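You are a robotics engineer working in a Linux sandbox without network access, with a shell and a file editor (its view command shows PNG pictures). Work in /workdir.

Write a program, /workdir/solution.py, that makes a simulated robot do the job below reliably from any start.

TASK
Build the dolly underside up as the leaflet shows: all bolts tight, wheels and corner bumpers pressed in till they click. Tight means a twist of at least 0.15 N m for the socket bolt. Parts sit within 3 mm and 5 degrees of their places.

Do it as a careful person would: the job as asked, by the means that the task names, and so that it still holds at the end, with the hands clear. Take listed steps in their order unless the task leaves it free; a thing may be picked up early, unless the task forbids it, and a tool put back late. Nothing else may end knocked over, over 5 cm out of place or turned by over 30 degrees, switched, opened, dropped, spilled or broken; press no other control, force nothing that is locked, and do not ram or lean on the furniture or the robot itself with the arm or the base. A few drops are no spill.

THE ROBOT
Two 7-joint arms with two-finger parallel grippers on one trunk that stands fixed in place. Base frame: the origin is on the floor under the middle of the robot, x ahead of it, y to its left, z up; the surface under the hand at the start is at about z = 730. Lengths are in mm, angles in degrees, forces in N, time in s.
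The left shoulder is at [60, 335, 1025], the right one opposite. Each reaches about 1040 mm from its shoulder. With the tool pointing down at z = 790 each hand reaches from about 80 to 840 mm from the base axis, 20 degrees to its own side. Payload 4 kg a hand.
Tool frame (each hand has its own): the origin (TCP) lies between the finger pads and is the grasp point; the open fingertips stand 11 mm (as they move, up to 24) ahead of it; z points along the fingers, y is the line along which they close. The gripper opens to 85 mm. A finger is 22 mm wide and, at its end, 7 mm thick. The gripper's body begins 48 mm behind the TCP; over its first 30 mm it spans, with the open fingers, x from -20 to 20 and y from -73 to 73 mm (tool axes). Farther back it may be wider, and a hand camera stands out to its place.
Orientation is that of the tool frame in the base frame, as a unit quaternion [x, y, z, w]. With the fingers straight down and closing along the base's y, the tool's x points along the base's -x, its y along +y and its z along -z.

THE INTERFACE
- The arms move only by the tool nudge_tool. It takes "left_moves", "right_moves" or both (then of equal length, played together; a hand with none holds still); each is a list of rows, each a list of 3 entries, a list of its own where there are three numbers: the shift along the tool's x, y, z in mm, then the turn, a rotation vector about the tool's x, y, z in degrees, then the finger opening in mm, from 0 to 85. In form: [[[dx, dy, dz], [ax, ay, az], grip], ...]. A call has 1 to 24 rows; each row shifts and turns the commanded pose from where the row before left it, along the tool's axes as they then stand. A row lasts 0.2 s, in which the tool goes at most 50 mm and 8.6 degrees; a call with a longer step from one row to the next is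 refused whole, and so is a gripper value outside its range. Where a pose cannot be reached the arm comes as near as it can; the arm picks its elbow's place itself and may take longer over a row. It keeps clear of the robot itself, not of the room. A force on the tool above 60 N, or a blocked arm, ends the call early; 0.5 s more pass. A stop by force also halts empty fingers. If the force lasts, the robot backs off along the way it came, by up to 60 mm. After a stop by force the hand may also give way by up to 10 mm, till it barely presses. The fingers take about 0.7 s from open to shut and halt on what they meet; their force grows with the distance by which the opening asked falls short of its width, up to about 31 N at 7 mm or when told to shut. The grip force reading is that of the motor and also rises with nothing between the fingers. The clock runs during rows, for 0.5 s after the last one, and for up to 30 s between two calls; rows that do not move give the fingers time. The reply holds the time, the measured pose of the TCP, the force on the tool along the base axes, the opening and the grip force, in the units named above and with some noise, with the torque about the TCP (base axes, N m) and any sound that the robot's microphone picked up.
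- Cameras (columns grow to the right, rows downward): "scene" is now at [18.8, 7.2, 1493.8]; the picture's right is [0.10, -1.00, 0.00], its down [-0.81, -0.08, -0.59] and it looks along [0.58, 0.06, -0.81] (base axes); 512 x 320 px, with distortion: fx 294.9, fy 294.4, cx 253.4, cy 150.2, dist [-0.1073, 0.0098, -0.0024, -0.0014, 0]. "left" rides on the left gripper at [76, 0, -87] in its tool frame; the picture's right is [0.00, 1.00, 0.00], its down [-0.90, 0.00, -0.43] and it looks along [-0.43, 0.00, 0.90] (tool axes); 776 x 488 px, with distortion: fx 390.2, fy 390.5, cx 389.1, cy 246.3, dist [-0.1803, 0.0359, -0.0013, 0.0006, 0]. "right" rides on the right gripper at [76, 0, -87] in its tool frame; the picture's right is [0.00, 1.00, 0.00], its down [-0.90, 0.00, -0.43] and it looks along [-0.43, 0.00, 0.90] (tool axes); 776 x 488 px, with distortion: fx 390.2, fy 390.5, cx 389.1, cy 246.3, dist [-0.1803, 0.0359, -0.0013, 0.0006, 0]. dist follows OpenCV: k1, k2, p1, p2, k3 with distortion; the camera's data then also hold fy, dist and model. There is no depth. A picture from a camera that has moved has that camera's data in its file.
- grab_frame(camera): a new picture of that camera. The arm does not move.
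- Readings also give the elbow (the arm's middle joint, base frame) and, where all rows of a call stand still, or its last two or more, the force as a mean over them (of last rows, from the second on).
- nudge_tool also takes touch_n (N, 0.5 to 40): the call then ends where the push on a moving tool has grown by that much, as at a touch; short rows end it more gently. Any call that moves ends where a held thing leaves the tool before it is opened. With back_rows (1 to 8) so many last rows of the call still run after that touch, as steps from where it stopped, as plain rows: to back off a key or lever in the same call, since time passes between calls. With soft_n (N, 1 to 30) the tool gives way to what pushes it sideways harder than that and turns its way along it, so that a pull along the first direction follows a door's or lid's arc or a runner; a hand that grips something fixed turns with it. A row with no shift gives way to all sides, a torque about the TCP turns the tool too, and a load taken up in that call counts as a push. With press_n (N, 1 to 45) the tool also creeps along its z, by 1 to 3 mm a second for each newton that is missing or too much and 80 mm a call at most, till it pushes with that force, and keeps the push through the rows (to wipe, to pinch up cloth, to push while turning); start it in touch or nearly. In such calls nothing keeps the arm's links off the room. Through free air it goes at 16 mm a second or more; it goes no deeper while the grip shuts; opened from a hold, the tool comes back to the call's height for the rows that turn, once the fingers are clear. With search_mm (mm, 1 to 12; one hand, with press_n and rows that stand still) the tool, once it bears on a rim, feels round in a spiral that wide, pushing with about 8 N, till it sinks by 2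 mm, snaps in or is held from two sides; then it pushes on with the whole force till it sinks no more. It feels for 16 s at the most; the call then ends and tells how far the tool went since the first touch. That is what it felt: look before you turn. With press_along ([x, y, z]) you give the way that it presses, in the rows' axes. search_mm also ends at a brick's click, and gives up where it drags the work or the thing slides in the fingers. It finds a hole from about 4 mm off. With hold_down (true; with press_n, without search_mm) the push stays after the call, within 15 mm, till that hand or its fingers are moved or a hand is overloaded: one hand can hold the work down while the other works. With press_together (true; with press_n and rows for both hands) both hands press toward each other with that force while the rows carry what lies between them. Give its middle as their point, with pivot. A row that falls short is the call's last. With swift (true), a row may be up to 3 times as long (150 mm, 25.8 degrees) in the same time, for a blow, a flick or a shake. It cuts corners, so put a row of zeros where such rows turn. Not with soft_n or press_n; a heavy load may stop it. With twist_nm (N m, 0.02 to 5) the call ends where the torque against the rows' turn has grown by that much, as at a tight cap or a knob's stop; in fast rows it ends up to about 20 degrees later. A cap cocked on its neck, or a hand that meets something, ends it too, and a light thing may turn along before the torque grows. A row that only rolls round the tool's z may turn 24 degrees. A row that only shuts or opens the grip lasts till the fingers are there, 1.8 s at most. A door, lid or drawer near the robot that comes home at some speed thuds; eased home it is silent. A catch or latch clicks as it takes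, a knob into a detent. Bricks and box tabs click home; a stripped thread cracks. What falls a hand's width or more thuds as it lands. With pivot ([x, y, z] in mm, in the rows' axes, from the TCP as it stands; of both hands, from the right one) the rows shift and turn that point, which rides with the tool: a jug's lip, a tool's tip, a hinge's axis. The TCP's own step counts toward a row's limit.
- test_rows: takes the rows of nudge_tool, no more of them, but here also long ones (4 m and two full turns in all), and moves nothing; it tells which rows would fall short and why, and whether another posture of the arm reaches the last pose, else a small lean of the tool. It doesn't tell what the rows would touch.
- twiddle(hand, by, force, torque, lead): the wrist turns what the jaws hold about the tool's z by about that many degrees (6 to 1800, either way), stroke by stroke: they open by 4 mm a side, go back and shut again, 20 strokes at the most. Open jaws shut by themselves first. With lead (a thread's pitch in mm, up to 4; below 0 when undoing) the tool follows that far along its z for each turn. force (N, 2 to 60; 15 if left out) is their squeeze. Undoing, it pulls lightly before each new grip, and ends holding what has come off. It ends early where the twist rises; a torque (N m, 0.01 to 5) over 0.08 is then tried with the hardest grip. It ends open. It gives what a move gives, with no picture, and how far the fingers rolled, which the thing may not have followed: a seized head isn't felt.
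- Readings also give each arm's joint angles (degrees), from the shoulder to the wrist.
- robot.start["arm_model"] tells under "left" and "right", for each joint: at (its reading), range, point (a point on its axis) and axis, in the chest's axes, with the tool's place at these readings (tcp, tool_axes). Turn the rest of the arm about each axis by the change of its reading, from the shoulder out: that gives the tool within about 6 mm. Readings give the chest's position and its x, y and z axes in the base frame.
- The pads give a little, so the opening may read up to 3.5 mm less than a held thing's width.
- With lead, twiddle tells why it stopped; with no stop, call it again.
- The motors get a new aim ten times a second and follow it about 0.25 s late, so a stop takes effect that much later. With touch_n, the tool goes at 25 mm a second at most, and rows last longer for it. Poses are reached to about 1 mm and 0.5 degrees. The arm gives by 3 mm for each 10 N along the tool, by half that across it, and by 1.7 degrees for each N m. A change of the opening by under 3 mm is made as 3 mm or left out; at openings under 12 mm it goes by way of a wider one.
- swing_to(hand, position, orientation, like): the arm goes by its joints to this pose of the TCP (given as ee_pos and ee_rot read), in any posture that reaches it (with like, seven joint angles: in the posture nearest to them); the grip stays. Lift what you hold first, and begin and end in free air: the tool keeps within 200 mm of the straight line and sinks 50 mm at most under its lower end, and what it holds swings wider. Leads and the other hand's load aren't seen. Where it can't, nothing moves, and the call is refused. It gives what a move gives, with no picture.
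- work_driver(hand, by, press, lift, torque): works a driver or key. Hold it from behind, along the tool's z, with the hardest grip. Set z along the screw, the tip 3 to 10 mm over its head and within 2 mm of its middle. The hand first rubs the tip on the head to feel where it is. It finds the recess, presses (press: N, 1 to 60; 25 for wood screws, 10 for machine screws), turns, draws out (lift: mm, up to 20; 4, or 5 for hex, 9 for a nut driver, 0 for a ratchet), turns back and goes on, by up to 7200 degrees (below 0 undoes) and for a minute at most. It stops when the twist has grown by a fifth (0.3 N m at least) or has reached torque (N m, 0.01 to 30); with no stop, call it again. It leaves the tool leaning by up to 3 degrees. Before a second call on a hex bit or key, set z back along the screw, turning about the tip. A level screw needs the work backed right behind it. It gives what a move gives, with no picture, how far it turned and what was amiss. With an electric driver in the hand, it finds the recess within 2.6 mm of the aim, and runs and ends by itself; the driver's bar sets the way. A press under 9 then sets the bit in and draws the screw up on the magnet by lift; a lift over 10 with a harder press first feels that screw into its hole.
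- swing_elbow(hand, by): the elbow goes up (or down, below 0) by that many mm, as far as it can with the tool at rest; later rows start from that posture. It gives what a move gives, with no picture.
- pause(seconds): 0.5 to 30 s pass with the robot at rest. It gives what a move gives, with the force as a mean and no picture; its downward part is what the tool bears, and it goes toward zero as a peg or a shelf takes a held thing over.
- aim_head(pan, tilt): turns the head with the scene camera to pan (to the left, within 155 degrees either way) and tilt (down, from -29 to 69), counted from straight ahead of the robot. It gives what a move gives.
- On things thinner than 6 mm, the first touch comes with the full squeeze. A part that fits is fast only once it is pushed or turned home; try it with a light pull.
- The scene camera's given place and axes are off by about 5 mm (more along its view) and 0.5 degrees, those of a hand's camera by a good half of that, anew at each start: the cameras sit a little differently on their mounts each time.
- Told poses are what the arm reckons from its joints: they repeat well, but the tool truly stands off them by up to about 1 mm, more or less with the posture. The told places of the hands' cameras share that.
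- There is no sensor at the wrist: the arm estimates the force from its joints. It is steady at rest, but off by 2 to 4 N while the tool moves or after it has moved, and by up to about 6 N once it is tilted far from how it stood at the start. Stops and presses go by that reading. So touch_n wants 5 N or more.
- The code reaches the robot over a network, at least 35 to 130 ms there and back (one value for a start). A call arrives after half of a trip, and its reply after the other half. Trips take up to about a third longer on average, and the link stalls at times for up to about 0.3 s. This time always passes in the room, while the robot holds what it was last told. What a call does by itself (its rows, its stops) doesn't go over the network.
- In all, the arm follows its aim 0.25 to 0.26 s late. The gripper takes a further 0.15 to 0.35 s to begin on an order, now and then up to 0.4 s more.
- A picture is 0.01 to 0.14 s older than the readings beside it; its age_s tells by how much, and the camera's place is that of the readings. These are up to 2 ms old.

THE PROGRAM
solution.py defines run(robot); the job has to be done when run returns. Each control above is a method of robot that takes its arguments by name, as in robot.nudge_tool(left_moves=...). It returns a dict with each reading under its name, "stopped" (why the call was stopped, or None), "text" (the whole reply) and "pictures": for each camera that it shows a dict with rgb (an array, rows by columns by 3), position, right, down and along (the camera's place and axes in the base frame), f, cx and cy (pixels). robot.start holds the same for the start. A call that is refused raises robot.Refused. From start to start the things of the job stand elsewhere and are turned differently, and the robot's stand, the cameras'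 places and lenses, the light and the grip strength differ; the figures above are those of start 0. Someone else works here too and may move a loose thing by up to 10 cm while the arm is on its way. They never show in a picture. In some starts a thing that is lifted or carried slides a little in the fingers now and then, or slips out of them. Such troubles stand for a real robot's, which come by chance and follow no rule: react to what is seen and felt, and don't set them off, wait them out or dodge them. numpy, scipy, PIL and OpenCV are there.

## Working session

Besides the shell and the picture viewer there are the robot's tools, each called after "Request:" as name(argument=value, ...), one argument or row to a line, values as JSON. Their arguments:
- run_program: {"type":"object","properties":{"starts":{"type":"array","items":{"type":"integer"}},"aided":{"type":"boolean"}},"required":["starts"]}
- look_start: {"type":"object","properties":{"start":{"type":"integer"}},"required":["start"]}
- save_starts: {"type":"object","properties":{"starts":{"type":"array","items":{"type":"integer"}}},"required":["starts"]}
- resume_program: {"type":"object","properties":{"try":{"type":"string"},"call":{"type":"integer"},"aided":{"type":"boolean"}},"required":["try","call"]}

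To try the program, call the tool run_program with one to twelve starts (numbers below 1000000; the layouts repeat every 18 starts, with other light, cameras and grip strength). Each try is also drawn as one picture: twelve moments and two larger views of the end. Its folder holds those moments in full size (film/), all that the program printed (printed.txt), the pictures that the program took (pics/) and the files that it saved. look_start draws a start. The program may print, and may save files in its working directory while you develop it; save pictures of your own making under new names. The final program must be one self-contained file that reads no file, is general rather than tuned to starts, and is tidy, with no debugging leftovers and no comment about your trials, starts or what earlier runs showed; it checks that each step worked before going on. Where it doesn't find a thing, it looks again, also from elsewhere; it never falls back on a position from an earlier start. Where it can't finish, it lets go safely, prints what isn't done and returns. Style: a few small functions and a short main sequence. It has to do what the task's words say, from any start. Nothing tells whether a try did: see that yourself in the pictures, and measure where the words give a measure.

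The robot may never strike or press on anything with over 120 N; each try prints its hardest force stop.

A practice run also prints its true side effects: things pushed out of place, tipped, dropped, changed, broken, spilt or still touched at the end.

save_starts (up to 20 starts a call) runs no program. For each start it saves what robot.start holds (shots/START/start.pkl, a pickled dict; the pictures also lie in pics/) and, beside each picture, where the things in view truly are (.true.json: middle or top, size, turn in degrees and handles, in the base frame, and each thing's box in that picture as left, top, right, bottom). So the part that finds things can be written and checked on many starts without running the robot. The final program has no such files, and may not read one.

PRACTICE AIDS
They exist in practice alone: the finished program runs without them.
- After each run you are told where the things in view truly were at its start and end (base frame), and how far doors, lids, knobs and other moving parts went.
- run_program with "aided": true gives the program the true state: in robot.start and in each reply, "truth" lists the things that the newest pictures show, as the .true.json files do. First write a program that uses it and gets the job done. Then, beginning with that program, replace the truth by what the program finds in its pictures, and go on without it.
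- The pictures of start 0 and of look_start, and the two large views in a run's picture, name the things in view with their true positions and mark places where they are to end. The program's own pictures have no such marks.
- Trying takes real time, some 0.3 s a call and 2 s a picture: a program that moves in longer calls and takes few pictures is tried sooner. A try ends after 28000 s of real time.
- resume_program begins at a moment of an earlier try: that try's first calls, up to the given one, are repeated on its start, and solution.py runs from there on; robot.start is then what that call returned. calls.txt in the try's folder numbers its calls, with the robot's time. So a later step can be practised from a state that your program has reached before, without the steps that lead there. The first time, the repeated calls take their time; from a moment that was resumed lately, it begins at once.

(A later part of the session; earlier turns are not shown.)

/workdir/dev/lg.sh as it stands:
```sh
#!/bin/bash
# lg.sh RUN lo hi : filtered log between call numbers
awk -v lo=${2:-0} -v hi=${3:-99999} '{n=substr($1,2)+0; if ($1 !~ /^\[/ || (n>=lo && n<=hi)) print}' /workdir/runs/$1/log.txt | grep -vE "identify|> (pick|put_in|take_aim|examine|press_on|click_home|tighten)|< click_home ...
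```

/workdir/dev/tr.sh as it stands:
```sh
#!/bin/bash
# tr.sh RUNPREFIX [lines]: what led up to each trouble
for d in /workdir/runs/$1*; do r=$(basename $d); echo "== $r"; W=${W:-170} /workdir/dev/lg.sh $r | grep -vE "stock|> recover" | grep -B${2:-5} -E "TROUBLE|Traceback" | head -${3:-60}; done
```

Request:
run_program(
  starts=[36,45,41,53,50,43,40,49,37,38,47,52],
)

```text
start 36: the program ran to its end; ended at 2183 s after 1029 calls; force stops 0; side effects: none; picture: runs/022_start36/film.png
truly, at the start (base frame, mm): castor fork middle [415.0, 92.0, 764.0], turned 24.0 degrees; castor fork middle [373.0, 207.0, 764.0], turned -92.0 degrees; castor fork middle [680.0, 336.0, 764.0], turned -165.0 degrees; castor fork middle [773.0, 322.0, 752.0], turned 87.0 degrees; socket bolt middle [510.0, -406.0, 741.0], turned -141.0 degrees; castor wheel middle [692.0, 465.0, 759.0], turned 12.0 degrees; corner bumper middle [385.0, -217.0, 750.0], turned 158.0 degrees; socket bolt middle [503.0, -329.0, 747.0], turned 99.0 degrees; castor wheel middle [518.0, 484.0, 759.0], turned 113.0 degrees; corner bumper middle [382.0, -31.0, 750.0], turned -9.0 degrees; socket bolt middle [399.0, -311.0, 747.0], turned 3.0 degrees; castor wheel middle [449.0, 289.0, 759.0], turned 3.0 degrees; corner bumper middle [608.0, -296.0, 750.0], turned 159.0 degrees; socket bolt middle [443.0, -220.0, 747.0], turned 39.0 degrees; castor wheel middle [374.0, 294.0, 759.0], turned -54.0 degrees; corner bumper middle [394.0, -130.0, 750.0], turned 83.0 degrees
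truly, at the end (base frame, mm): castor fork middle [644.0, -37.0, 777.0], turned 90.0 degrees; castor fork middle [528.0, -37.0, 777.0], turned 90.0 degrees; castor fork middle [645.0, 135.0, 777.0], turned -90.0 degrees; castor fork middle [529.0, 136.0, 777.0], turned -90.0 degrees; socket bolt middle [528.0, 109.0, 756.0], turned -120.0 degrees; castor wheel middle [529.0, 155.0, 789.0], turned 90.0 degrees; corner bumper middle [684.0, 193.0, 768.0], turned 161.0 degrees; castor wheel middle [644.0, -56.0, 789.0], turned 89.0 degrees; corner bumper middle [488.0, -93.0, 768.0], turned 144.0 degrees; castor wheel middle [528.0, -56.0, 789.0], turned -90.0 degrees; corner bumper middle [684.0, -93.0, 768.0], turned 130.0 degrees; castor wheel middle [645.0, 154.0, 789.0], turned 89.0 degrees; corner bumper middle [488.0, 193.0, 768.0], turned -164.0 degrees
bolt at corner (-1, 1): the part did not come up
bolt at corner (-1, 1): the fingers closed on nothing
bolt at corner (-1, 1): the fingers closed on nothing
bumper at corner (-1, -1): the bumper is not in its seat
The dolly is built.
clock 2182 calls 1029 cpu 177 real 3977

start 45: the program ran to its end; ended at 1852 s after 734 calls; force stops 0; side effects: none; picture: runs/022_start45/film.png
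truly, at the start (base frame, mm): castor fork middle [620.0, 334.0, 764.0], turned 44.0 degrees; castor fork middle [471.0, 446.0, 764.0], turned 89.0 degrees; castor fork middle [709.0, 398.0, 764.0], turned -90.0 degrees; castor fork middle [857.0, 375.0, 759.0], turned -10.0 degrees; socket bolt middle [560.0, -287.0, 747.0], turned 62.0 degrees; castor wheel middle [513.0, 560.0, 749.0], turned -155.0 degrees; corner bumper middle [735.0, -334.0, 750.0], turned 8.0 degrees; socket bolt middle [470.0, 159.0, 747.0], turned 6.0 degrees; castor wheel middle [637.0, 560.0, 749.0], turned -113.0 degrees; corner bumper middle [680.0, -300.0, 750.0], turned -13.0 degrees; socket bolt middle [539.0, -177.0, 747.0], turned -72.0 degrees; castor wheel middle [475.0, 294.0, 759.0], turned 45.0 degrees; corner bumper middle [485.0, -211.0, 750.0], turned -101.0 degrees; socket bolt middle [758.0, -281.0, 747.0], turned 121.0 degrees; castor wheel middle [842.0, 454.0, 754.0], turned 108.0 degrees; corner bumper middle [488.0, -57.0, 750.0], turned 112.0 degrees
truly, at the end (base frame, mm): castor fork middle [744.0, 185.0, 777.0], turned -90.0 degrees; castor fork middle [745.0, 13.0, 777.0], turned 90.0 degrees; castor fork middle [628.0, 13.0, 777.0], turned 90.0 degrees; castor fork middle [628.0, 185.0, 777.0], turned -90.0 degrees; socket bolt middle [744.0, 158.0, 756.0], turned -109.0 degrees; castor wheel middle [628.0, 204.0, 789.0], turned -90.0 degrees; corner bumper middle [588.0, 242.0, 768.0], turned 53.0 degrees; socket bolt middle [744.0, 40.0, 756.0], turned 70.0 degrees; castor wheel middle [628.0, -6.0, 789.0], turned -90.0 degrees; corner bumper middle [588.0, -44.0, 768.0], turned -134.0 degrees; castor wheel middle [744.0, 204.0, 789.0], turned -90.0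 degrees; corner bumper middle [784.0, -44.0, 768.0], turned -117.0 degrees; castor wheel middle [745.0, -6.0, 789.0], turned -90.0 degrees; corner bumper middle [784.0, 242.0, 768.0], turned 125.0 degrees
The dolly is built.
clock 1852 calls 734 cpu 136 real 3439

start 41: the program ran to its end; ended at 1871 s after 791 calls; force stops 0; side effects: none; picture: runs/022_start41/film.png
truly, at the start (base frame, mm): castor fork middle [441.0, 219.0, 764.0], turned 72.0 degrees; castor fork middle [368.0, 52.0, 764.0], turned 6.0 degrees; castor fork middle [736.0, 266.0, 752.0], turned -18.0 degrees; castor fork middle [631.0, 266.0, 764.0], turned -86.0 degrees; socket bolt middle [550.0, -427.0, 747.0], turned 65.0 degrees; castor wheel middle [524.0, 267.0, 759.0], turned -114.0 degrees; corner bumper middle [388.0, -259.0, 750.0], turned -13.0 degrees; socket bolt middle [464.0, -356.0, 747.0], turned 50.0 degrees; castor wheel middle [357.0, 200.0, 759.0], turned -78.0 degrees; corner bumper middle [347.0, -103.0, 750.0], turned -175.0 degrees; socket bolt middle [619.0, -361.0, 747.0], turned -5.0 degrees; castor wheel middle [465.0, 386.0, 759.0], turned 116.0 degrees; corner bumper middle [591.0, -432.0, 750.0], turned -4.0 degrees; socket bolt middle [355.0, -388.0, 747.0], turned -8.0 degrees; castor wheel middle [659.0, 444.0, 759.0], turned 40.0 degrees; corner bumper middle [504.0, -419.0, 750.0], turned -107.0 degrees
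truly, at the end (base frame, mm): castor fork middle [477.0, -86.0, 777.0], turned 90.0 degrees; castor fork middle [593.0, -86.0, 777.0], turned 90.0 degrees; castor fork middle [479.0, 86.0, 777.0], turned -90.0 degrees; castor fork middle [595.0, 86.0, 777.0], turned -90.0 degrees; socket bolt middle [478.0, 59.0, 756.0], turned -77.0 degrees; castor wheel middle [595.0, 105.0, 789.0], turned 90.0 degrees; corner bumper middle [437.0, -143.0, 768.0], turned -15.0 degrees; castor wheel middle [479.0, 105.0, 789.0], turned -90.0 degrees; corner bumper middle [634.0, 143.0, 768.0], turned -161.0 degrees; socket bolt middle [594.0, -59.0, 756.0], turned 134.0 degrees; castor wheel middle [477.0, -105.0, 789.0], turned 93.0 degrees; corner bumper middle [633.0, -143.0, 768.0], turned 137.0 degrees; socket bolt middle [594.0, 59.0, 756.0], turned -133.0 degrees; castor wheel middle [593.0, -105.0, 789.0], turned 91.0 degrees; corner bumper middle [438.0, 143.0, 768.0], turned -121.0 degrees; hex key middle [631.0, -235.0, 805.0], turned -90.0 degrees
bolt at corner (1, 1): the part did not come up
The dolly is built.
clock 1871 calls 791 cpu 128 real 3585

start 53: the program ran to its end; ended at 1765 s after 729 calls; force stops 0; side effects: none; picture: runs/022_start53/film.png
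truly, at the start (base frame, mm): castor fork middle [339.0, 464.0, 761.0], turned 68.0 degrees; castor fork middle [473.0, 266.0, 764.0], turned -82.0 degrees; castor fork middle [548.0, 266.0, 764.0], turned -96.0 degrees; castor fork middle [695.0, 251.0, 761.0], turned -10.0 degrees; socket bolt middle [306.0, -90.0, 742.0], turned 174.0 degrees; castor wheel middle [332.0, 158.0, 759.0], turned -13.0 degrees; corner bumper middle [422.0, -458.0, 746.0], turned 62.0 degrees; socket bolt middle [491.0, -182.0, 747.0], turned 1.0 degrees; castor wheel middle [332.0, 367.0, 759.0], turned 178.0 degrees; corner bumper middle [550.0, -460.0, 746.0], turned 8.0 degrees; socket bolt middle [363.0, -230.0, 747.0], turned 36.0 degrees; castor wheel middle [546.0, 430.0, 759.0], turned 83.0 degrees; corner bumper middle [344.0, -331.0, 750.0], turned -71.0 degrees; socket bolt middle [370.0, -389.0, 747.0], turned -94.0 degrees; castor wheel middle [655.0, 362.0, 759.0], turned -49.0 degrees; corner bumper middle [348.0, -162.0, 750.0], turned 18.0 degrees
truly, at the end (base frame, mm): castor fork middle [479.0, -86.0, 777.0], turned 90.0 degrees; castor fork middle [595.0, 86.0, 777.0], turned -90.0 degrees; castor fork middle [594.0, -86.0, 777.0], turned 90.0 degrees; castor fork middle [479.0, 87.0, 777.0], turned -91.0 degrees; castor wheel middle [479.0, -105.0, 789.0], turned -89.0 degrees; corner bumper middle [438.0, -142.0, 768.0], turned 156.0 degrees; castor wheel middle [595.0, 105.0, 789.0], turned -90.0 degrees; corner bumper middle [634.0, -142.0, 768.0], turned 44.0 degrees; castor wheel middle [594.0, -105.0, 789.0], turned -88.0 degrees; corner bumper middle [439.0, 144.0, 768.0], turned 58.0 degrees; socket bolt middle [594.0, 60.0, 756.0], turned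 -122.0 degrees; castor wheel middle [479.0, 106.0, 789.0], turned 89.0 degrees; corner bumper middle [635.0, 144.0, 768.0], turned -38.0 degrees; hex key middle [631.0, -235.0, 805.0], turned -90.0 degrees
The dolly is built.
clock 1765 calls 729 cpu 141 real 3448

start 50: the program ran to its end; ended at 1649 s after 701 calls; force stops 0; side effects: none; picture: runs/022_start50/film.png
truly, at the start (base frame, mm): castor fork middle [447.0, 270.0, 764.0], turned 2.0 degrees; castor fork middle [367.0, 101.0, 764.0], turned -123.0 degrees; castor fork middle [548.0, 316.0, 764.0], turned -96.0 degrees; castor fork middle [652.0, 334.0, 764.0], turned 81.0 degrees; socket bolt middle [388.0, -254.0, 747.0], turned 76.0 degrees; castor wheel middle [391.0, 475.0, 759.0], turned 170.0 degrees; corner bumper middle [467.0, -406.0, 748.0], turned -95.0 degrees; socket bolt middle [368.0, -346.0, 747.0], turned 32.0 degrees; castor wheel middle [366.0, 206.0, 759.0], turned 77.0 degrees; corner bumper middle [326.0, -77.0, 750.0], turned -13.0 degrees; socket bolt middle [418.0, -275.0, 747.0], turned -49.0 degrees; castor wheel middle [466.0, 376.0, 759.0], turned -41.0 degrees; corner bumper middle [519.0, -399.0, 750.0], turned 86.0 degrees; socket bolt middle [330.0, -306.0, 747.0], turned 45.0 degrees; castor wheel middle [480.0, 489.0, 759.0], turned -127.0 degrees; corner bumper middle [342.0, -147.0, 750.0], turned -37.0 degrees
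truly, at the end (base frame, mm): castor fork middle [479.0, 137.0, 777.0], turned -90.0 degrees; castor fork middle [479.0, -35.0, 777.0], turned 90.0 degrees; castor fork middle [595.0, 136.0, 777.0], turned -90.0 degrees; castor fork middle [594.0, -36.0, 777.0], turned 90.0 degrees; castor wheel middle [594.0, -55.0, 789.0], turned 90.0 degrees; corner bumper middle [438.0, 193.0, 768.0], turned -52.0 degrees; socket bolt middle [594.0, 109.0, 756.0], turned -131.0 degrees; castor wheel middle [479.0, 156.0, 789.0], turned 90.0 degrees; corner bumper middle [634.0, -93.0, 768.0], turned 106.0 degrees; castor wheel middle [595.0, 155.0, 789.0], turned 90.0 degrees; corner bumper middle [438.0, -93.0, 768.0], turned 104.0 degrees; castor wheel middle [479.0, -54.0, 789.0], turned 89.0 degrees; corner bumper middle [634.0, 193.0, 768.0], turned 1.0 degrees; hex key middle [631.0, -185.0, 805.0], turned -90.0 degrees
The dolly is built.
clock 1649 calls 701 cpu 101 real 3188

start 43: the program ran to its end; ended at 1905 s after 857 calls; force stops 0; side effects: none; picture: runs/022_start43/film.png
truly, at the start (base frame, mm): castor fork middle [351.0, 100.0, 764.0], turned -45.0 degrees; castor fork middle [465.0, 295.0, 764.0], turned 7.0 degrees; castor fork middle [548.0, 366.0, 764.0], turned -96.0 degrees; castor fork middle [636.0, 318.0, 764.0], turned -69.0 degrees; socket bolt middle [387.0, -329.0, 747.0], turned 172.0 degrees; castor wheel middle [410.0, 516.0, 759.0], turned -104.0 degrees; corner bumper middle [357.0, -29.0, 750.0], turned 21.0 degrees; socket bolt middle [424.0, -75.0, 747.0], turned 80.0 degrees; castor wheel middle [460.0, 445.0, 759.0], turned 2.0 degrees; corner bumper middle [438.0, -295.0, 750.0], turned 136.0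 degrees; socket bolt middle [503.0, -328.0, 747.0], turned 40.0 degrees; castor wheel middle [690.0, 494.0, 749.0], turned 143.0 degrees; corner bumper middle [333.0, -237.0, 750.0], turned 146.0 degrees; socket bolt middle [582.0, -312.0, 747.0], turned 96.0 degrees; castor wheel middle [344.0, 316.0, 759.0], turned 82.0 degrees; corner bumper middle [324.0, -102.0, 750.0], turned -178.0 degrees
truly, at the end (base frame, mm): castor fork middle [595.0, 14.0, 777.0], turned 90.0 degrees; castor fork middle [479.0, 186.0, 777.0], turned -90.0 degrees; castor fork middle [479.0, 14.0, 777.0], turned 90.0 degrees; castor fork middle [595.0, 186.0, 777.0], turned -90.0 degrees; socket bolt middle [594.0, 159.0, 756.0], turned 171.0 degrees; castor wheel middle [479.0, 205.0, 789.0], turned 90.0 degrees; corner bumper middle [634.0, -43.0, 768.0], turned 31.0 degrees; socket bolt middle [478.0, 159.0, 756.0], turned -104.0 degrees; castor wheel middle [595.0, -5.0, 789.0], turned 90.0 degrees; corner bumper middle [438.0, 243.0, 768.0], turned -150.0 degrees; socket bolt middle [594.0, 41.0, 756.0], turned 148.0 degrees; castor wheel middle [479.0, -5.0, 789.0], turned -90.0 degrees; corner bumper middle [634.0, 243.0, 768.0], turned 161.0 degrees; castor wheel middle [595.0, 205.0, 789.0], turned -90.0 degrees; corner bumper middle [438.0, -43.0, 768.0], turned -163.0 degrees
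fork at corner (1, 1): the fork is not where it was
wheel at corner (-1, 1): the wheel is not where it was
The dolly is built.
clock 1905 calls 857 cpu 163 real 3493

start 40: the program ran to its end; ended at 2440 s after 1367 calls; force stops 0; side effects: none; picture: runs/022_start40/film.png
truly, at the start (base frame, mm): castor fork middle [343.0, 407.0, 764.0], turned 88.0 degrees; castor fork middle [466.0, 369.0, 764.0], turned -61.0 degrees; castor fork middle [548.0, 416.0, 764.0], turned -96.0 degrees; castor fork middle [662.0, 467.0, 764.0], turned 9.0 degrees; socket bolt middle [352.0, -163.0, 747.0], turned -12.0 degrees; castor wheel middle [329.0, 295.0, 759.0], turned 82.0 degrees; corner bumper middle [501.0, -235.0, 750.0], turned -43.0 degrees; socket bolt middle [583.0, -215.0, 747.0], turned 107.0 degrees; castor wheel middle [522.0, 610.0, 749.0], turned 88.0 degrees; corner bumper middle [512.0, -137.0, 750.0], turned -173.0 degrees; socket bolt middle [399.0, 8.0, 747.0], turned 86.0 degrees; castor wheel middle [324.0, 539.0, 759.0], turned -25.0 degrees; corner bumper middle [366.0, -230.0, 750.0], turned 102.0 degrees; socket bolt middle [404.0, 202.0, 747.0], turned 107.0 degrees; castor wheel middle [648.0, 546.0, 759.0], turned -136.0 degrees; corner bumper middle [438.0, -305.0, 748.0], turned -160.0 degrees
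truly, at the end (base frame, mm): castor fork middle [478.0, 235.0, 777.0], turned -90.0 degrees; castor fork middle [477.0, 63.0, 777.0], turned 90.0 degrees; castor fork middle [594.0, 64.0, 777.0], turned 90.0 degrees; castor fork middle [594.0, 235.0, 777.0], turned -90.0 degrees; socket bolt middle [594.0, 90.0, 756.0], turned 73.0 degrees; castor wheel middle [594.0, 254.0, 789.0], turned -91.0 degrees; corner bumper middle [634.0, 7.0, 768.0], turned -47.0 degrees; castor wheel middle [594.0, 45.0, 789.0], turned 90.0 degrees; corner bumper middle [634.0, 293.0, 768.0], turned -110.0 degrees; socket bolt middle [478.0, 208.0, 756.0], turned -107.0 degrees; castor wheel middle [478.0, 44.0, 789.0], turned -90.0 degrees; corner bumper middle [642.0, -19.0, 759.0], turned -165.0 degrees; socket bolt middle [478.0, 90.0, 756.0], turned 64.0 degrees; castor wheel middle [478.0, 254.0, 789.0], turned -90.0 degrees; corner bumper middle [438.0, 6.0, 768.0], turned 168.0 degrees
wheel at corner (-1, -1): stopped in row 24 (right hand): the arm was blocked (hand on the other arm); the commanded pose is now the measured one
wheel at corner (-1, -1): the wheel does not go in
bumper at corner (1, -1): the bumper is not in its seat
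bumper at corner (-1, 1): no bumper can be got at
bumper at corner (-1, 1): no bumper can be got at
bumper at corner (-1, 1): no bumper can be got at
bumper at corner (-1, 1): no bumper can be got at
bumper at corner (-1, 1): no bumper can be got at
bumper at corner (-1, 1): no bumper can be got at
bumper at corner (-1, 1): no bumper can be got at
bumper at corner (-1, 1): no bumper can be got at
Not done: bumper at corner (-1, 1)
clock 2440 calls 1367 cpu 177 real 4044

start 49: the program ran to its end; ended at 2024 s after 748 calls; force stops 0; side effects: none; picture: runs/022_start49/film.png
truly, at the start (base frame, mm): castor fork middle [512.0, 425.0, 764.0], turned -25.0 degrees; castor fork middle [395.0, 258.0, 764.0], turned -110.0 degrees; castor fork middle [598.0, 366.0, 764.0], turned -96.0 degrees; castor fork middle [732.0, 357.0, 764.0], turned -13.0 degrees; socket bolt middle [469.0, -335.0, 747.0], turned 40.0 degrees; castor wheel middle [396.0, 562.0, 754.0], turned 7.0 degrees; corner bumper middle [510.0, -179.0, 750.0], turned -5.0 degrees; socket bolt middle [641.0, -299.0, 747.0], turned 62.0 degrees; castor wheel middle [727.0, 449.0, 759.0], turned -155.0 degrees; corner bumper middle [414.0, -91.0, 750.0], turned 51.0 degrees; socket bolt middle [429.0, 75.0, 747.0], turned 69.0 degrees; castor wheel middle [391.0, 475.0, 759.0], turned -99.0 degrees; corner bumper middle [408.0, -219.0, 750.0], turned -84.0 degrees; socket bolt middle [642.0, -246.0, 747.0], turned 28.0 degrees; castor wheel middle [477.0, 560.0, 749.0], turned 172.0 degrees; corner bumper middle [414.0, -331.0, 750.0], turned -117.0 degrees
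truly, at the end (base frame, mm): castor fork middle [645.0, 185.0, 777.0], turned -90.0 degrees; castor fork middle [528.0, 13.0, 777.0], turned 90.0 degrees; castor fork middle [644.0, 13.0, 777.0], turned 90.0 degrees; castor fork middle [529.0, 185.0, 777.0], turned -90.0 degrees; castor wheel middle [644.0, -6.0, 789.0], turned 90.0 degrees; corner bumper middle [684.0, -43.0, 768.0], turned -23.0 degrees; socket bolt middle [528.0, 41.0, 756.0], turned 154.0 degrees; castor wheel middle [528.0, -6.0, 789.0], turned -90.0 degrees; corner bumper middle [488.0, -43.0, 768.0], turned 67.0 degrees; socket bolt middle [644.0, 41.0, 756.0], turned 151.0 degrees; castor wheel middle [645.0, 204.0, 789.0], turned 89.0 degrees; corner bumper middle [684.0, 243.0, 768.0], turned -58.0 degrees; socket bolt middle [528.0, 159.0, 756.0], turned -107.0 degrees; castor wheel middle [529.0, 204.0, 789.0], turned 90.0 degrees; corner bumper middle [488.0, 243.0, 768.0], turned 69.0 degrees
The dolly is built.
clock 2024 calls 748 cpu 107 real 3665

start 37: the program ran to its end; ended at 1728 s after 722 calls; force stops 0; side effects: none; picture: runs/022_start37/film.png
truly, at the start (base frame, mm): castor fork middle [499.0, 390.0, 764.0], turned -35.0 degrees; castor fork middle [483.0, 499.0, 764.0], turned -95.0 degrees; castor fork middle [856.0, 374.0, 752.0], turned -92.0 degrees; castor fork middle [716.0, 321.0, 764.0], turned -130.0 degrees; socket bolt middle [546.0, -201.0, 747.0], turned -22.0 degrees; castor wheel middle [469.0, 291.0, 759.0], turned -72.0 degrees; corner bumper middle [486.0, -67.0, 750.0], turned 117.0 degrees; socket bolt middle [493.0, 115.0, 747.0], turned 118.0 degrees; castor wheel middle [638.0, 523.0, 759.0], turned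 49.0 degrees; corner bumper middle [647.0, -261.0, 750.0], turned 24.0 degrees; socket bolt middle [476.0, -225.0, 747.0], turned 69.0 degrees; castor wheel middle [530.0, 217.0, 759.0], turned 77.0 degrees; corner bumper middle [682.0, -328.0, 750.0], turned 178.0 degrees; socket bolt middle [511.0, 144.0, 747.0], turned -39.0 degrees; castor wheel middle [840.0, 525.0, 749.0], turned -156.0 degrees; corner bumper middle [486.0, -1.0, 750.0], turned 62.0 degrees
truly, at the end (base frame, mm): castor fork middle [629.0, 14.0, 777.0], turned 90.0 degrees; castor fork middle [745.0, 186.0, 777.0], turned -90.0 degrees; castor fork middle [629.0, 186.0, 777.0], turned -90.0 degrees; castor fork middle [744.0, 14.0, 777.0], turned 90.0 degrees; castor wheel middle [744.0, -5.0, 789.0], turned 89.0 degrees; corner bumper middle [784.0, 243.0, 768.0], turned 98.0 degrees; socket bolt middle [628.0, 159.0, 756.0], turned -158.0 degrees; castor wheel middle [745.0, 205.0, 789.0], turned 90.0 degrees; corner bumper middle [784.0, -43.0, 768.0], turned -99.0 degrees; socket bolt middle [744.0, 159.0, 756.0], turned -136.0 degrees; castor wheel middle [629.0, 205.0, 789.0], turned -90.0 degrees; corner bumper middle [588.0, -43.0, 768.0], turned 46.0 degrees; castor wheel middle [629.0, -5.0, 789.0], turned 90.0 degrees; corner bumper middle [588.0, 243.0, 768.0], turned 120.0 degrees
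The dolly is built.
clock 1728 calls 722 cpu 106 real 3326

start 38: the program ran to its end; ended at 1916 s after 843 calls; force stops 0; side effects: none; picture: runs/022_start38/film.png
truly, at the start (base frame, mm): castor fork middle [523.0, 422.0, 764.0], turned -118.0 degrees; castor fork middle [825.0, 530.0, 764.0], turned 111.0 degrees; castor fork middle [698.0, 366.0, 764.0], turned -96.0 degrees; castor fork middle [790.0, 335.0, 764.0], turned 31.0 degrees; socket bolt middle [545.0, 27.0, 747.0], turned 3.0 degrees; castor wheel middle [482.0, 198.0, 759.0], turned -37.0 degrees; corner bumper middle [508.0, -237.0, 750.0], turned -20.0 degrees; socket bolt middle [634.0, -140.0, 747.0], turned 100.0 degrees; castor wheel middle [722.0, 561.0, 749.0], turned 98.0 degrees; corner bumper middle [485.0, -70.0, 750.0], turned 148.0 degrees; socket bolt middle [532.0, -144.0, 747.0], turned 164.0 degrees; castor wheel middle [588.0, 328.0, 759.0], turned 72.0 degrees; corner bumper middle [607.0, -196.0, 750.0], turned -144.0 degrees; socket bolt middle [541.0, 157.0, 747.0], turned 75.0 degrees; castor wheel middle [548.0, 519.0, 759.0], turned -14.0 degrees; corner bumper middle [494.0, -295.0, 750.0], turned 10.0 degrees
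truly, at the end (base frame, mm): castor fork middle [745.0, 185.0, 777.0], turned -90.0 degrees; castor fork middle [629.0, 185.0, 777.0], turned -90.0 degrees; castor fork middle [745.0, 13.0, 777.0], turned 90.0 degrees; castor fork middle [629.0, 13.0, 777.0], turned 90.0 degrees; castor wheel middle [629.0, -6.0, 789.0], turned 91.0 degrees; corner bumper middle [784.0, 242.0, 768.0], turned 55.0 degrees; socket bolt middle [628.0, 158.0, 756.0], turned 144.0 degrees; castor wheel middle [745.0, 204.0, 789.0], turned -90.0 degrees; corner bumper middle [785.0, -44.0, 768.0], turned 87.0 degrees; castor wheel middle [745.0, -6.0, 789.0], turned 92.0 degrees; corner bumper middle [589.0, -44.0, 768.0], turned -151.0 degrees; castor wheel middle [629.0, 204.0, 789.0], turned -90.0 degrees; corner bumper middle [588.0, 242.0, 768.0], turned -6.0 degrees
bumper at corner (-1, -1): the bumper is not in its seat
The dolly is built.
clock 1916 calls 843 cpu 128 real 3411

start 47: the program ran to its end; ended at 1963 s after 817 calls; force stops 0; side effects: none; picture: runs/022_start47/film.png
truly, at the start (base frame, mm): castor fork middle [340.0, 366.0, 764.0], turned -90.0 degrees; castor fork middle [419.0, 384.0, 764.0], turned -77.0 degrees; castor fork middle [498.0, 366.0, 764.0], turned -96.0 degrees; castor fork middle [582.0, 400.0, 764.0], turned 138.0 degrees; socket bolt middle [347.0, 21.0, 747.0], turned 28.0 degrees; castor wheel middle [279.0, 257.0, 759.0], turned -21.0 degrees; corner bumper middle [342.0, -301.0, 750.0], turned -128.0 degrees; socket bolt middle [282.0, 86.0, 747.0], turned -108.0 degrees; castor wheel middle [335.0, 189.0, 759.0], turned 77.0 degrees; corner bumper middle [490.0, -266.0, 750.0], turned 156.0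 degrees; socket bolt middle [311.0, -126.0, 747.0], turned 15.0 degrees; castor wheel middle [284.0, 474.0, 759.0], turned 120.0 degrees; corner bumper middle [296.0, -70.0, 750.0], turned -173.0 degrees; socket bolt middle [283.0, -284.0, 747.0], turned 62.0 degrees; castor wheel middle [454.0, 548.0, 759.0], turned -90.0 degrees; corner bumper middle [302.0, -180.0, 750.0], turned 179.0 degrees
truly, at the end (base frame, mm): castor fork middle [429.0, 187.0, 777.0], turned -90.0 degrees; castor fork middle [428.0, 14.0, 777.0], turned 90.0 degrees; castor fork middle [544.0, 14.0, 777.0], turned 90.0 degrees; castor fork middle [544.0, 186.0, 777.0], turned -90.0 degrees; socket bolt middle [544.0, 159.0, 756.0], turned -151.0 degrees; castor wheel middle [428.0, -5.0, 789.0], turned 90.0 degrees; corner bumper middle [388.0, 243.0, 768.0], turned -165.0 degrees; socket bolt middle [428.0, 41.0, 756.0], turned 64.0 degrees; castor wheel middle [544.0, 205.0, 789.0], turned -90.0 degrees; corner bumper middle [388.0, -43.0, 768.0], turned -106.0 degrees; castor wheel middle [429.0, 206.0, 789.0], turned 90.0 degrees; corner bumper middle [584.0, 243.0, 768.0], turned 135.0 degrees; socket bolt middle [428.0, 159.0, 756.0], turned -108.0 degrees; castor wheel middle [544.0, -5.0, 789.0], turned 90.0 degrees; corner bumper middle [584.0, -43.0, 768.0], turned -37.0 degrees; hex key middle [580.0, -135.0, 805.0], turned -90.0 degrees
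bumper at corner (-1, -1): the bumper is not in its seat
The dolly is built.
clock 1963 calls 817 cpu 128 real 3662

start 52: the program ran to its end; ended at 1914 s after 786 calls; force stops 0; side effects: none; picture: runs/022_start52/film.png
truly, at the start (base frame, mm): castor fork middle [328.0, 342.0, 764.0], turned 38.0 degrees; castor fork middle [275.0, 171.0, 764.0], turned -87.0 degrees; castor fork middle [683.0, 426.0, 752.0], turned -19.0 degrees; castor fork middle [553.0, 401.0, 764.0], turned 97.0 degrees; socket bolt middle [318.0, -259.0, 747.0], turned 68.0 degrees; castor wheel middle [279.0, 517.0, 759.0], turned 81.0 degrees; corner bumper middle [353.0, -165.0, 750.0], turned -172.0 degrees; socket bolt middle [296.0, 39.0, 747.0], turned 134.0 degrees; castor wheel middle [456.0, 560.0, 749.0], turned -168.0 degrees; corner bumper middle [313.0, -316.0, 750.0], turned -156.0 degrees; socket bolt middle [276.0, 1.0, 747.0], turned 4.0 degrees; castor wheel middle [565.0, 486.0, 759.0], turned -142.0 degrees; corner bumper middle [540.0, -291.0, 750.0], turned -32.0 degrees; socket bolt middle [417.0, -315.0, 747.0], turned -4.0 degrees; castor wheel middle [320.0, 439.0, 759.0], turned -138.0 degrees; corner bumper middle [378.0, -234.0, 750.0], turned -75.0 degrees
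truly, at the end (base frame, mm): castor fork middle [429.0, 186.0, 777.0], turned -90.0 degrees; castor fork middle [428.0, 14.0, 777.0], turned 89.0 degrees; castor fork middle [545.0, 185.0, 777.0], turned -90.0 degrees; castor fork middle [544.0, 14.0, 777.0], turned 89.0 degrees; socket bolt middle [428.0, 159.0, 756.0], turned -107.0 degrees; castor wheel middle [545.0, 204.0, 789.0], turned 90.0 degrees; corner bumper middle [584.0, 243.0, 768.0], turned 120.0 degrees; castor wheel middle [544.0, -5.0, 789.0], turned -90.0 degrees; corner bumper middle [388.0, 243.0, 768.0], turned 136.0 degrees; castor wheel middle [428.0, -5.0, 789.0], turned 89.0 degrees; corner bumper middle [584.0, -43.0, 768.0], turned 84.0 degrees; castor wheel middle [429.0, 205.0, 789.0], turned 90.0 degrees; corner bumper middle [388.0, -43.0, 768.0], turned 125.0 degrees; hex key middle [581.0, -135.0, 805.0], turned -90.0 degrees
wheel at corner (1, 1): the wheel is not where it was
The dolly is built.
clock 1914 calls 786 cpu 117 real 3842
```

```bash
cd /workdir; W=190 dev/tr.sh 022 7 70
```

```text
== 022_start36
[374 1126] twiddle right {'by': 1800} [527.5, -9.1, 787.7] F [-0.4, 2.4, 0.9] w 18.4 fingers rolled: 652.0 | strokes: 8 | stopped: the twist at the wrist rose to the torque asked for
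[379 1135] right {'press_n': 8} [527.5, -8.6, 792.4] F [-3.0, 0.4, 7.7] w 0.0 
[380 1136] < press_on 0.29
[380 1136] > install bolt (-1,1)
[386 1141] < examine [511.7 -407.2 740.7]/115
[386 1141] < choose Plan(right 25.2 at [511.7 -407.2 740.7] tilt 57>0 w26 hold [-8. -2.5 19. ] to [400.6 35.9 748.5])
[392 1153] < examine [510.4 -408.2 740.4]/113
[398 1162] TROUBLE the part did not come up
[452 1213] < seated bolt False 2 0.29 [0.9 3.7 -7.8 -1.4 0.6 -0. ] 0.12 0.16 0.29 0.11 0.22 0.17 0.18 0.15 0.17 0.18 0.10
[458 1217] < seated fork True 2 0.75 [1.3 -0.1 0.2 -0.2 -0.2 -0.1] 0.75 0.75 0.46 0.75 0.75 0.75
[458 1217] > install bolt (-1,1)
[464 1236] < examine [507.9 -408.7 742.1]/179
[464 1236] < choose Plan(right 50.0 at [507.9 -408.7 742.1] tilt 69>31 w8 hold [-4.5 0. 24.4] to [400.6 35.9 748.5])
[470 1245] < examine [506.7 -409.9 742.1]/179
[475 1253] TROUBLE the fingers closed on nothing
[529 1305] < seated bolt False 2 0.23 [1.3 3.1 -8.1 -0.9 0.8 -0. ] 0.16 0.17 0.23 0.14 0.22 0.19 0.22 0.16 0.17 0.14 0.15
[535 1308] < seated fork True 2 0.75 [1.2 -0.1 0.4 -0.1 -0.2 -0.1] 0.75 0.75 0.44 0.75 0.75 0.75
[535 1308] > install bolt (-1,1)
[541 1329] < examine [509.6 -407.2 742. ]/180
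[541 1329] < choose Plan(right 52.2 at [509.6 -407.2 742. ] tilt 70>31 w8 hold [-4.5 0. 24.4] to [400.6 35.9 748.5])
[547 1338] < examine [507.6 -408.6 742. ]/179
[552 1346] TROUBLE the fingers closed on nothing
--
[906 2027] < choose Plan(left 3.9 at [383. -31.3 750.4] tilt 2>0 w34 hold [0. 0. 20.] to [487.9 -93. 768. ])
[912 2035] < examine [382.6 -31.4 750.6]/3
[918 2044] < pick w 34.4 miss [-0.3 0. 0.1]
[921 2050] held bumper 0.71 0.72 [-0.2 -0.4 1.1 0.6 1.1 0.4]
[921 2050] locate deck 0.77 [0.6 -0.3 -0.1 -0.1 0.1 0.1]
[924 2057] left {'press_n': 16} [492.3, -93.4, 784.4] F [-1.0, 4.0, 12.3] w 35.6 
[932 2062] < seated bumper False 2 0.79 [1.1 -0.8 6.6 -1.3 8.8 -0.8] 0.79 0.79
[932 2062] TROUBLE the bumper is not in its seat
== 022_start37
== 022_start38
[688 1706] < choose Plan(right 4.0 at [607.3 -196.8 750.5] tilt 2>0 w34 hold [0. 0. 20.] to [587.7 -43.6 768.1])
[697 1724] < examine [608. -196.6 750.9]/3
[703 1734] < pick w 33.7 miss [-0.2 0. 0.3]
[706 1736] held bumper 0.79 0.79 [-0.8 -0.6 1.3 0.7 -1.2 0.2]
[706 1736] locate deck 0.67 [1. 0.1 0.6 -0.2 -0.2 0.1]
[709 1743] right {'press_n': 16} [589.1, -39.7, 795.5] F [-4.7, -1.2, 16.9] w 35.5 
[717 1749] < seated bumper False 2 0.51 [1.6 1.9 8.7 1.3 -0.3 0.7] 0.45 0.51
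[717 1749] TROUBLE the bumper is not in its seat
== 022_start40
[518 1445] right {'press_n': 10} [582.2, 255.1, 796.6] F [-0.7, 1.1, 8.8] w 50.1 
[526 1452] < seated wheel True 2 0.84 [-0.2 -0.5 -0.1 -0.2 0.1 -0.6] 0.84 0.83
[533 1471] left {'press_n': 38} [593.0, 253.9, 836.9] F [-9.9, 2.9, 38.0] w 0.0 heard: snap
[534 1472] < press_on -1.07
[534 1472] > install wheel (-1,-1)
[534 1472] < choose Plan(right 5.0 at [323.7 538.6 758.8] tilt 45>45 w50 hold [0. 0. 12.7] to [477. 45.1 789.1])
[538 1482] right {} [319.9, 451.7, 998.5] F [-0.1, -1.4, -0.7] w 65.5 stops so far: 1 | stop: the arm was blocked (hand on the other arm); the commanded pose is now the measured one
[538 1482] TROUBLE stop: the arm was blocked (hand on the other arm); the commanded pose is now the measured one
--
[623 1597] held wheel 0.62 0.71 [0.3 0.1 -0.2 0.1 -0.1 -0.2]
[623 1597] locate deck 0.61 [-0.1 -0.1 -0.1 -0.1 0. -0.1]
[624 1599] left {} [468.3, 44.7, 840.5] F [-1.2, 0.8, 0.8] w 49.6 stops so far: 1
[625 1600] left {'touch_n': 10} [469.9, 44.9, 835.4] F [-0.4, 1.2, 0.9] w 49.6 stops so far: 1
[626 1605] left {'press_n': 10} [470.0, 44.5, 833.4] F [-1.8, 3.0, 10.1] w 49.6 stops so far: 1
[627 1612] left {'press_n': 10, 'search_mm': 5} [465.9, 40.9, 813.0] F [-2.3, 1.5, 0.7] w 49.6 went: [-4.1, -3.6, -20.1] | stops so far: 1 | stop: it sank and bears again, or is held from tw
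[628 1613] left {} [466.0, 40.3, 828.3] F [-2.2, -0.2, -0.6] w 49.6 stops so far: 1
[628 1613] TROUBLE the wheel does not go in
--
[773 1806] left {'press_n': 16} [632.9, 3.1, 792.7] F [-4.8, -0.1, 14.1] w 34.7 stops so far: 1
[774 1817] left {'press_n': 16, 'search_mm': 3} [638.7, -7.4, 784.8] F [-2.2, 0.4, 3.1] w 34.7 went: [5.7, -10.3, -7.7] | stops so far: 1 | stop: it sank and bears again, or is held from two
[775 1818] left {} [638.6, -7.4, 784.6] F [-2.8, 0.9, 2.5] w 49.3 stops so far: 1
[776 1820] left {} [638.8, -7.5, 825.2] F [-1.5, 1.3, 0.9] w 49.3 stops so far: 1
[778 1822] left {} [637.3, -10.0, 830.9] F [-1.2, 1.1, 0.4] w 45.9 stops so far: 1
[781 1824] left {} [592.6, -17.3, 855.8] F [-1.5, 0.8, 0.5] w 45.9 stops so far: 1
[782 1824] < seated bumper False 2 0.24 [-0.6 0.2 -2.1 7.3 3.2 0.2] 0.24 0.21
[782 1824] TROUBLE the bumper is not in its seat
--
[936 2019] right {'press_n': 38} [436.8, 6.6, 800.0] F [-9.0, -5.6, 37.1] w 0.0 heard: snap | stops so far: 1
[937 2020] right {} [436.5, 6.1, 807.3] F [-1.1, -1.2, -1.5] w 0.0 stops so far: 1
[937 2020] < press_on -0.57
[937 2020] > install bumper (-1,1)
[939 2022] right {} [596.1, -17.5, 906.9] F [-0.4, -0.9, 0.7] w 54.0 stops so far: 1
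[942 2024] right {} [639.4, -29.1, 852.9] F [0.1, -1.2, 0.7] w 54.0 stops so far: 1
[943 2024] < examine [641.9 -19.1 759.9]/90
[943 2024] TROUBLE no bumper can be got at
--
[993 2075] right {} [373.7, 276.2, 863.9] F [1.2, -1.6, 0.9] w 54.0 stops so far: 1
[996 2076] right {} [418.7, 262.1, 838.6] F [-1.2, -1.5, 2.2] w 54.0 stops so far: 1
[997 2076] < seated bumper False 2 0.13 [1.5 -1.4 -0.4 0.6 -0.9 0.2] 0.13 0.12
[997 2076] > install bumper (-1,1)
[999 2081] right {} [597.1, -17.4, 907.5] F [-0.9, -0.6, -0.1] w 54.0 stops so far: 1
[1002 2083] right {} [640.1, -28.1, 851.8] F [0.0, -0.3, 0.0] w 54.0 stops so far: 1
[1003 2083] < examine [641.8 -19.1 759.9]/91
[1003 2083] TROUBLE no bumper can be got at
--
[1053 2132] right {} [374.3, 277.0, 863.4] F [0.1, -0.8, 1.4] w 54.0 stops so far: 1
[1056 2134] right {} [419.1, 262.3, 839.1] F [-0.2, -1.9, 0.2] w 54.0 stops so far: 1
[1057 2134] < seated bumper False 2 0.13 [1. -2. 0.2 -1. 0.1 0.3] 0.13 0.12
[1057 2134] > install bumper (-1,1)
[1059 2139] right {} [596.9, -17.5, 907.8] F [-1.2, -2.3, -1.0] w 54.0 stops so far: 1
[1062 2141] right {} [639.6, -27.7, 851.8] F [-1.7, -0.9, 1.0] w 54.0 stops so far: 1
[1063 2141] < examine [642. -19.3 759.9]/90
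[1063 2141] TROUBLE no bumper can be got at
--
[1113 2192] right {} [375.0, 277.0, 863.0] F [-0.5, -0.4, -0.7] w 54.0 stops so far: 1
[1116 2194] right {} [419.6, 262.4, 838.6] F [-0.2, -0.3, 0.5] w 54.0 stops so far: 1
[1117 2194] < seated bumper False 2 0.14 [0.5 -2.1 -0.3 -1.1 -1.1 -0. ] 0.14 0.13
[1117 2194] > install bumper (-1,1)
[1119 2198] right {} [596.7, -16.4, 907.8] F [-2.6, -0.8, -0.5] w 54.0 stops so far: 1
[1122 2200] right {} [639.6, -28.6, 852.0] F [0.5, -1.8, 1.2] w 54.0 stops so far: 1
[1123 2200] < examine [641.9 -18.9 759.9]/90
[1123 2200] TROUBLE no bumper can be got at
--
[1173 2250] right {} [373.3, 277.1, 864.4] F [-0.6, -1.4, -0.9] w 54.0 stops so far: 1
[1176 2252] right {} [419.9, 262.1, 839.2] F [-1.3, -0.7, -0.6] w 54.0 stops so far: 1
[1177 2252] < seated bumper False 2 0.14 [1.3 -1.6 -0.5 0.6 -0.3 -0.3] 0.14 0.11
[1177 2252] > install bumper (-1,1)
[1179 2256] right {} [596.1, -17.2, 906.8] F [-1.2, 0.7, -0.6] w 54.0 stops so far: 1
[1182 2258] right {} [640.5, -28.5, 852.1] F [-0.1, -1.4, -0.8] w 54.0 stops so far: 1
[1183 2258] < examine [641.8 -19. 759.9]/90
== 022_start41
[240 527] twiddle right {'by': 1800} [592.6, -59.4, 788.1] F [0.4, -0.1, -0.4] w 19.6 fingers rolled: 12.0 | strokes: 2 | stopped: the twist at the wrist rose to the torque asked for
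[245 536] right {'press_n': 8} [592.8, -57.6, 791.8] F [-0.7, -0.5, 8.5] w 0.0 
[246 537] < press_on -0.44
[246 537] > install bolt (1,1)
[246 537] < choose Plan(right 7.7 at [463.3 -355.9 748.5] tilt 12>65 w13 hold [-6.6 0. 22.8] to [592.8 59. 767. ])
[252 546] < examine [464.4 -357.4 748.5]/77
[258 555] right {'touch_n': 20} [467.8, -372.1, 790.0] F [1.6, -0.4, -0.5] w 0.0 stop: the held thing left the tool; the commanded pose is now the measured one
[258 555] TROUBLE the part did not come up
== 022_start43
[68 96] held fork 0.64 0.64 [-0.7 0.2 0.6 0.1 -0.5 -0. ]
[68 96] locate deck 0.78 [0.6 -0.5 0.3 0. 0.1 -0.1]
[71 104] right {'press_n': 10} [594.5, -5.4, 793.3] F [-1.7, -3.5, 9.8] w 30.8 
[72 108] right {'press_n': 10} [595.1, -5.0, 793.4] F [0.0, -2.9, 9.6] w 30.8 
[80 114] < seated fork True 2 0.78 [1.4 0.2 -0.3 -0.1 0.1 0.2] 0.78 0.78 0.78 0.39 0.78 0.78
[80 114] > install fork (1,1)
[80 114] < choose Plan(left 2.2 at [548.3 365.7 764.1] tilt 0>0 w31 hold [19. 0. 38.3] to [593.5 186.1 755. ])
[88 123] TROUBLE the fork is not where it was
--
[603 1547] locate deck 0.67 [-0.3 -0.1 0.2 -0.2 -0.1 0. ]
[606 1555] left {'press_n': 10} [469.5, -5.7, 798.4] F [1.2, 1.0, 9.6] w 49.6 
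[614 1562] < seated wheel True 2 0.86 [0.8 -0.9 0.8 1.8 -0.1 -0.3] 0.86 0.86
[618 1572] left {'press_n': 38} [478.9, -6.9, 837.3] F [-8.0, 6.5, 37.8] w 0.0 heard: snap
[619 1573] < press_on -0.82
[619 1573] > install wheel (-1,1)
[619 1573] < choose Plan(right 4.8 at [409.9 515.7 758.3] tilt 60>30 w50 hold [-4. 0. 12.7] to [477.5 204.8 789. ])
[628 1585] TROUBLE the wheel is not where it was
== 022_start45
== 022_start47
[696 1808] held bumper 0.56 0.68 [1.3 0.5 -1.9 -0.4 5.6 0. ]
[696 1808] locate deck 0.70 [0.4 -0.4 0.6 -0. -0.3 -0. ]
[699 1810] held bumper 0.57 0.68 [0.8 0.1 -1.2 -0.2 2.3 -0.2]
[699 1810] locate deck 0.66 [0.3 -0.3 0.6 0. -0.2 0. ]
[702 1817] right {'press_n': 16} [390.0, -41.8, 793.0] F [-1.9, -1.3, 15.6] w 34.8 
[703 1826] right {'press_n': 16, 'search_mm': 3} [387.3, -43.6, 786.1] F [-0.6, -0.8, 2.6] w 34.8 went: [-2.3, -1.6, -7.2] | stop: it sank and bears again, or is held from two sides; the com
[711 1831] < seated bumper False 2 0.35 [2.7 0.8 3.9 -2.4 1.5 0.3] 0.21 0.35
[711 1831] TROUBLE the bumper is not in its seat
== 022_start49
== 022_start50
== 022_start52
[455 1403] locate deck 0.68 [0.2 -0.2 0.4 0.2 -0. -0. ]
[458 1411] left {'press_n': 10} [537.6, -6.0, 799.6] F [-2.5, 3.6, 9.6] w 50.0 
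[466 1416] < seated wheel True 2 0.74 [1.1 -0.4 0.1 0. 0.3 -0.3] 0.74 0.73
[470 1425] left {'press_n': 38} [543.4, -7.2, 837.3] F [-11.0, 5.7, 37.8] w 0.0 heard: snap
[471 1426] < press_on -1.02
[471 1426] > install wheel (1,1)
[471 1426] < choose Plan(right 4.4 at [320.2 438.8 758.7] tilt 30>60 w50 hold [0. 0. 12.7] to [543.9 204.7 789.1])
[481 1444] TROUBLE the wheel is not where it was
== 022_start53
```

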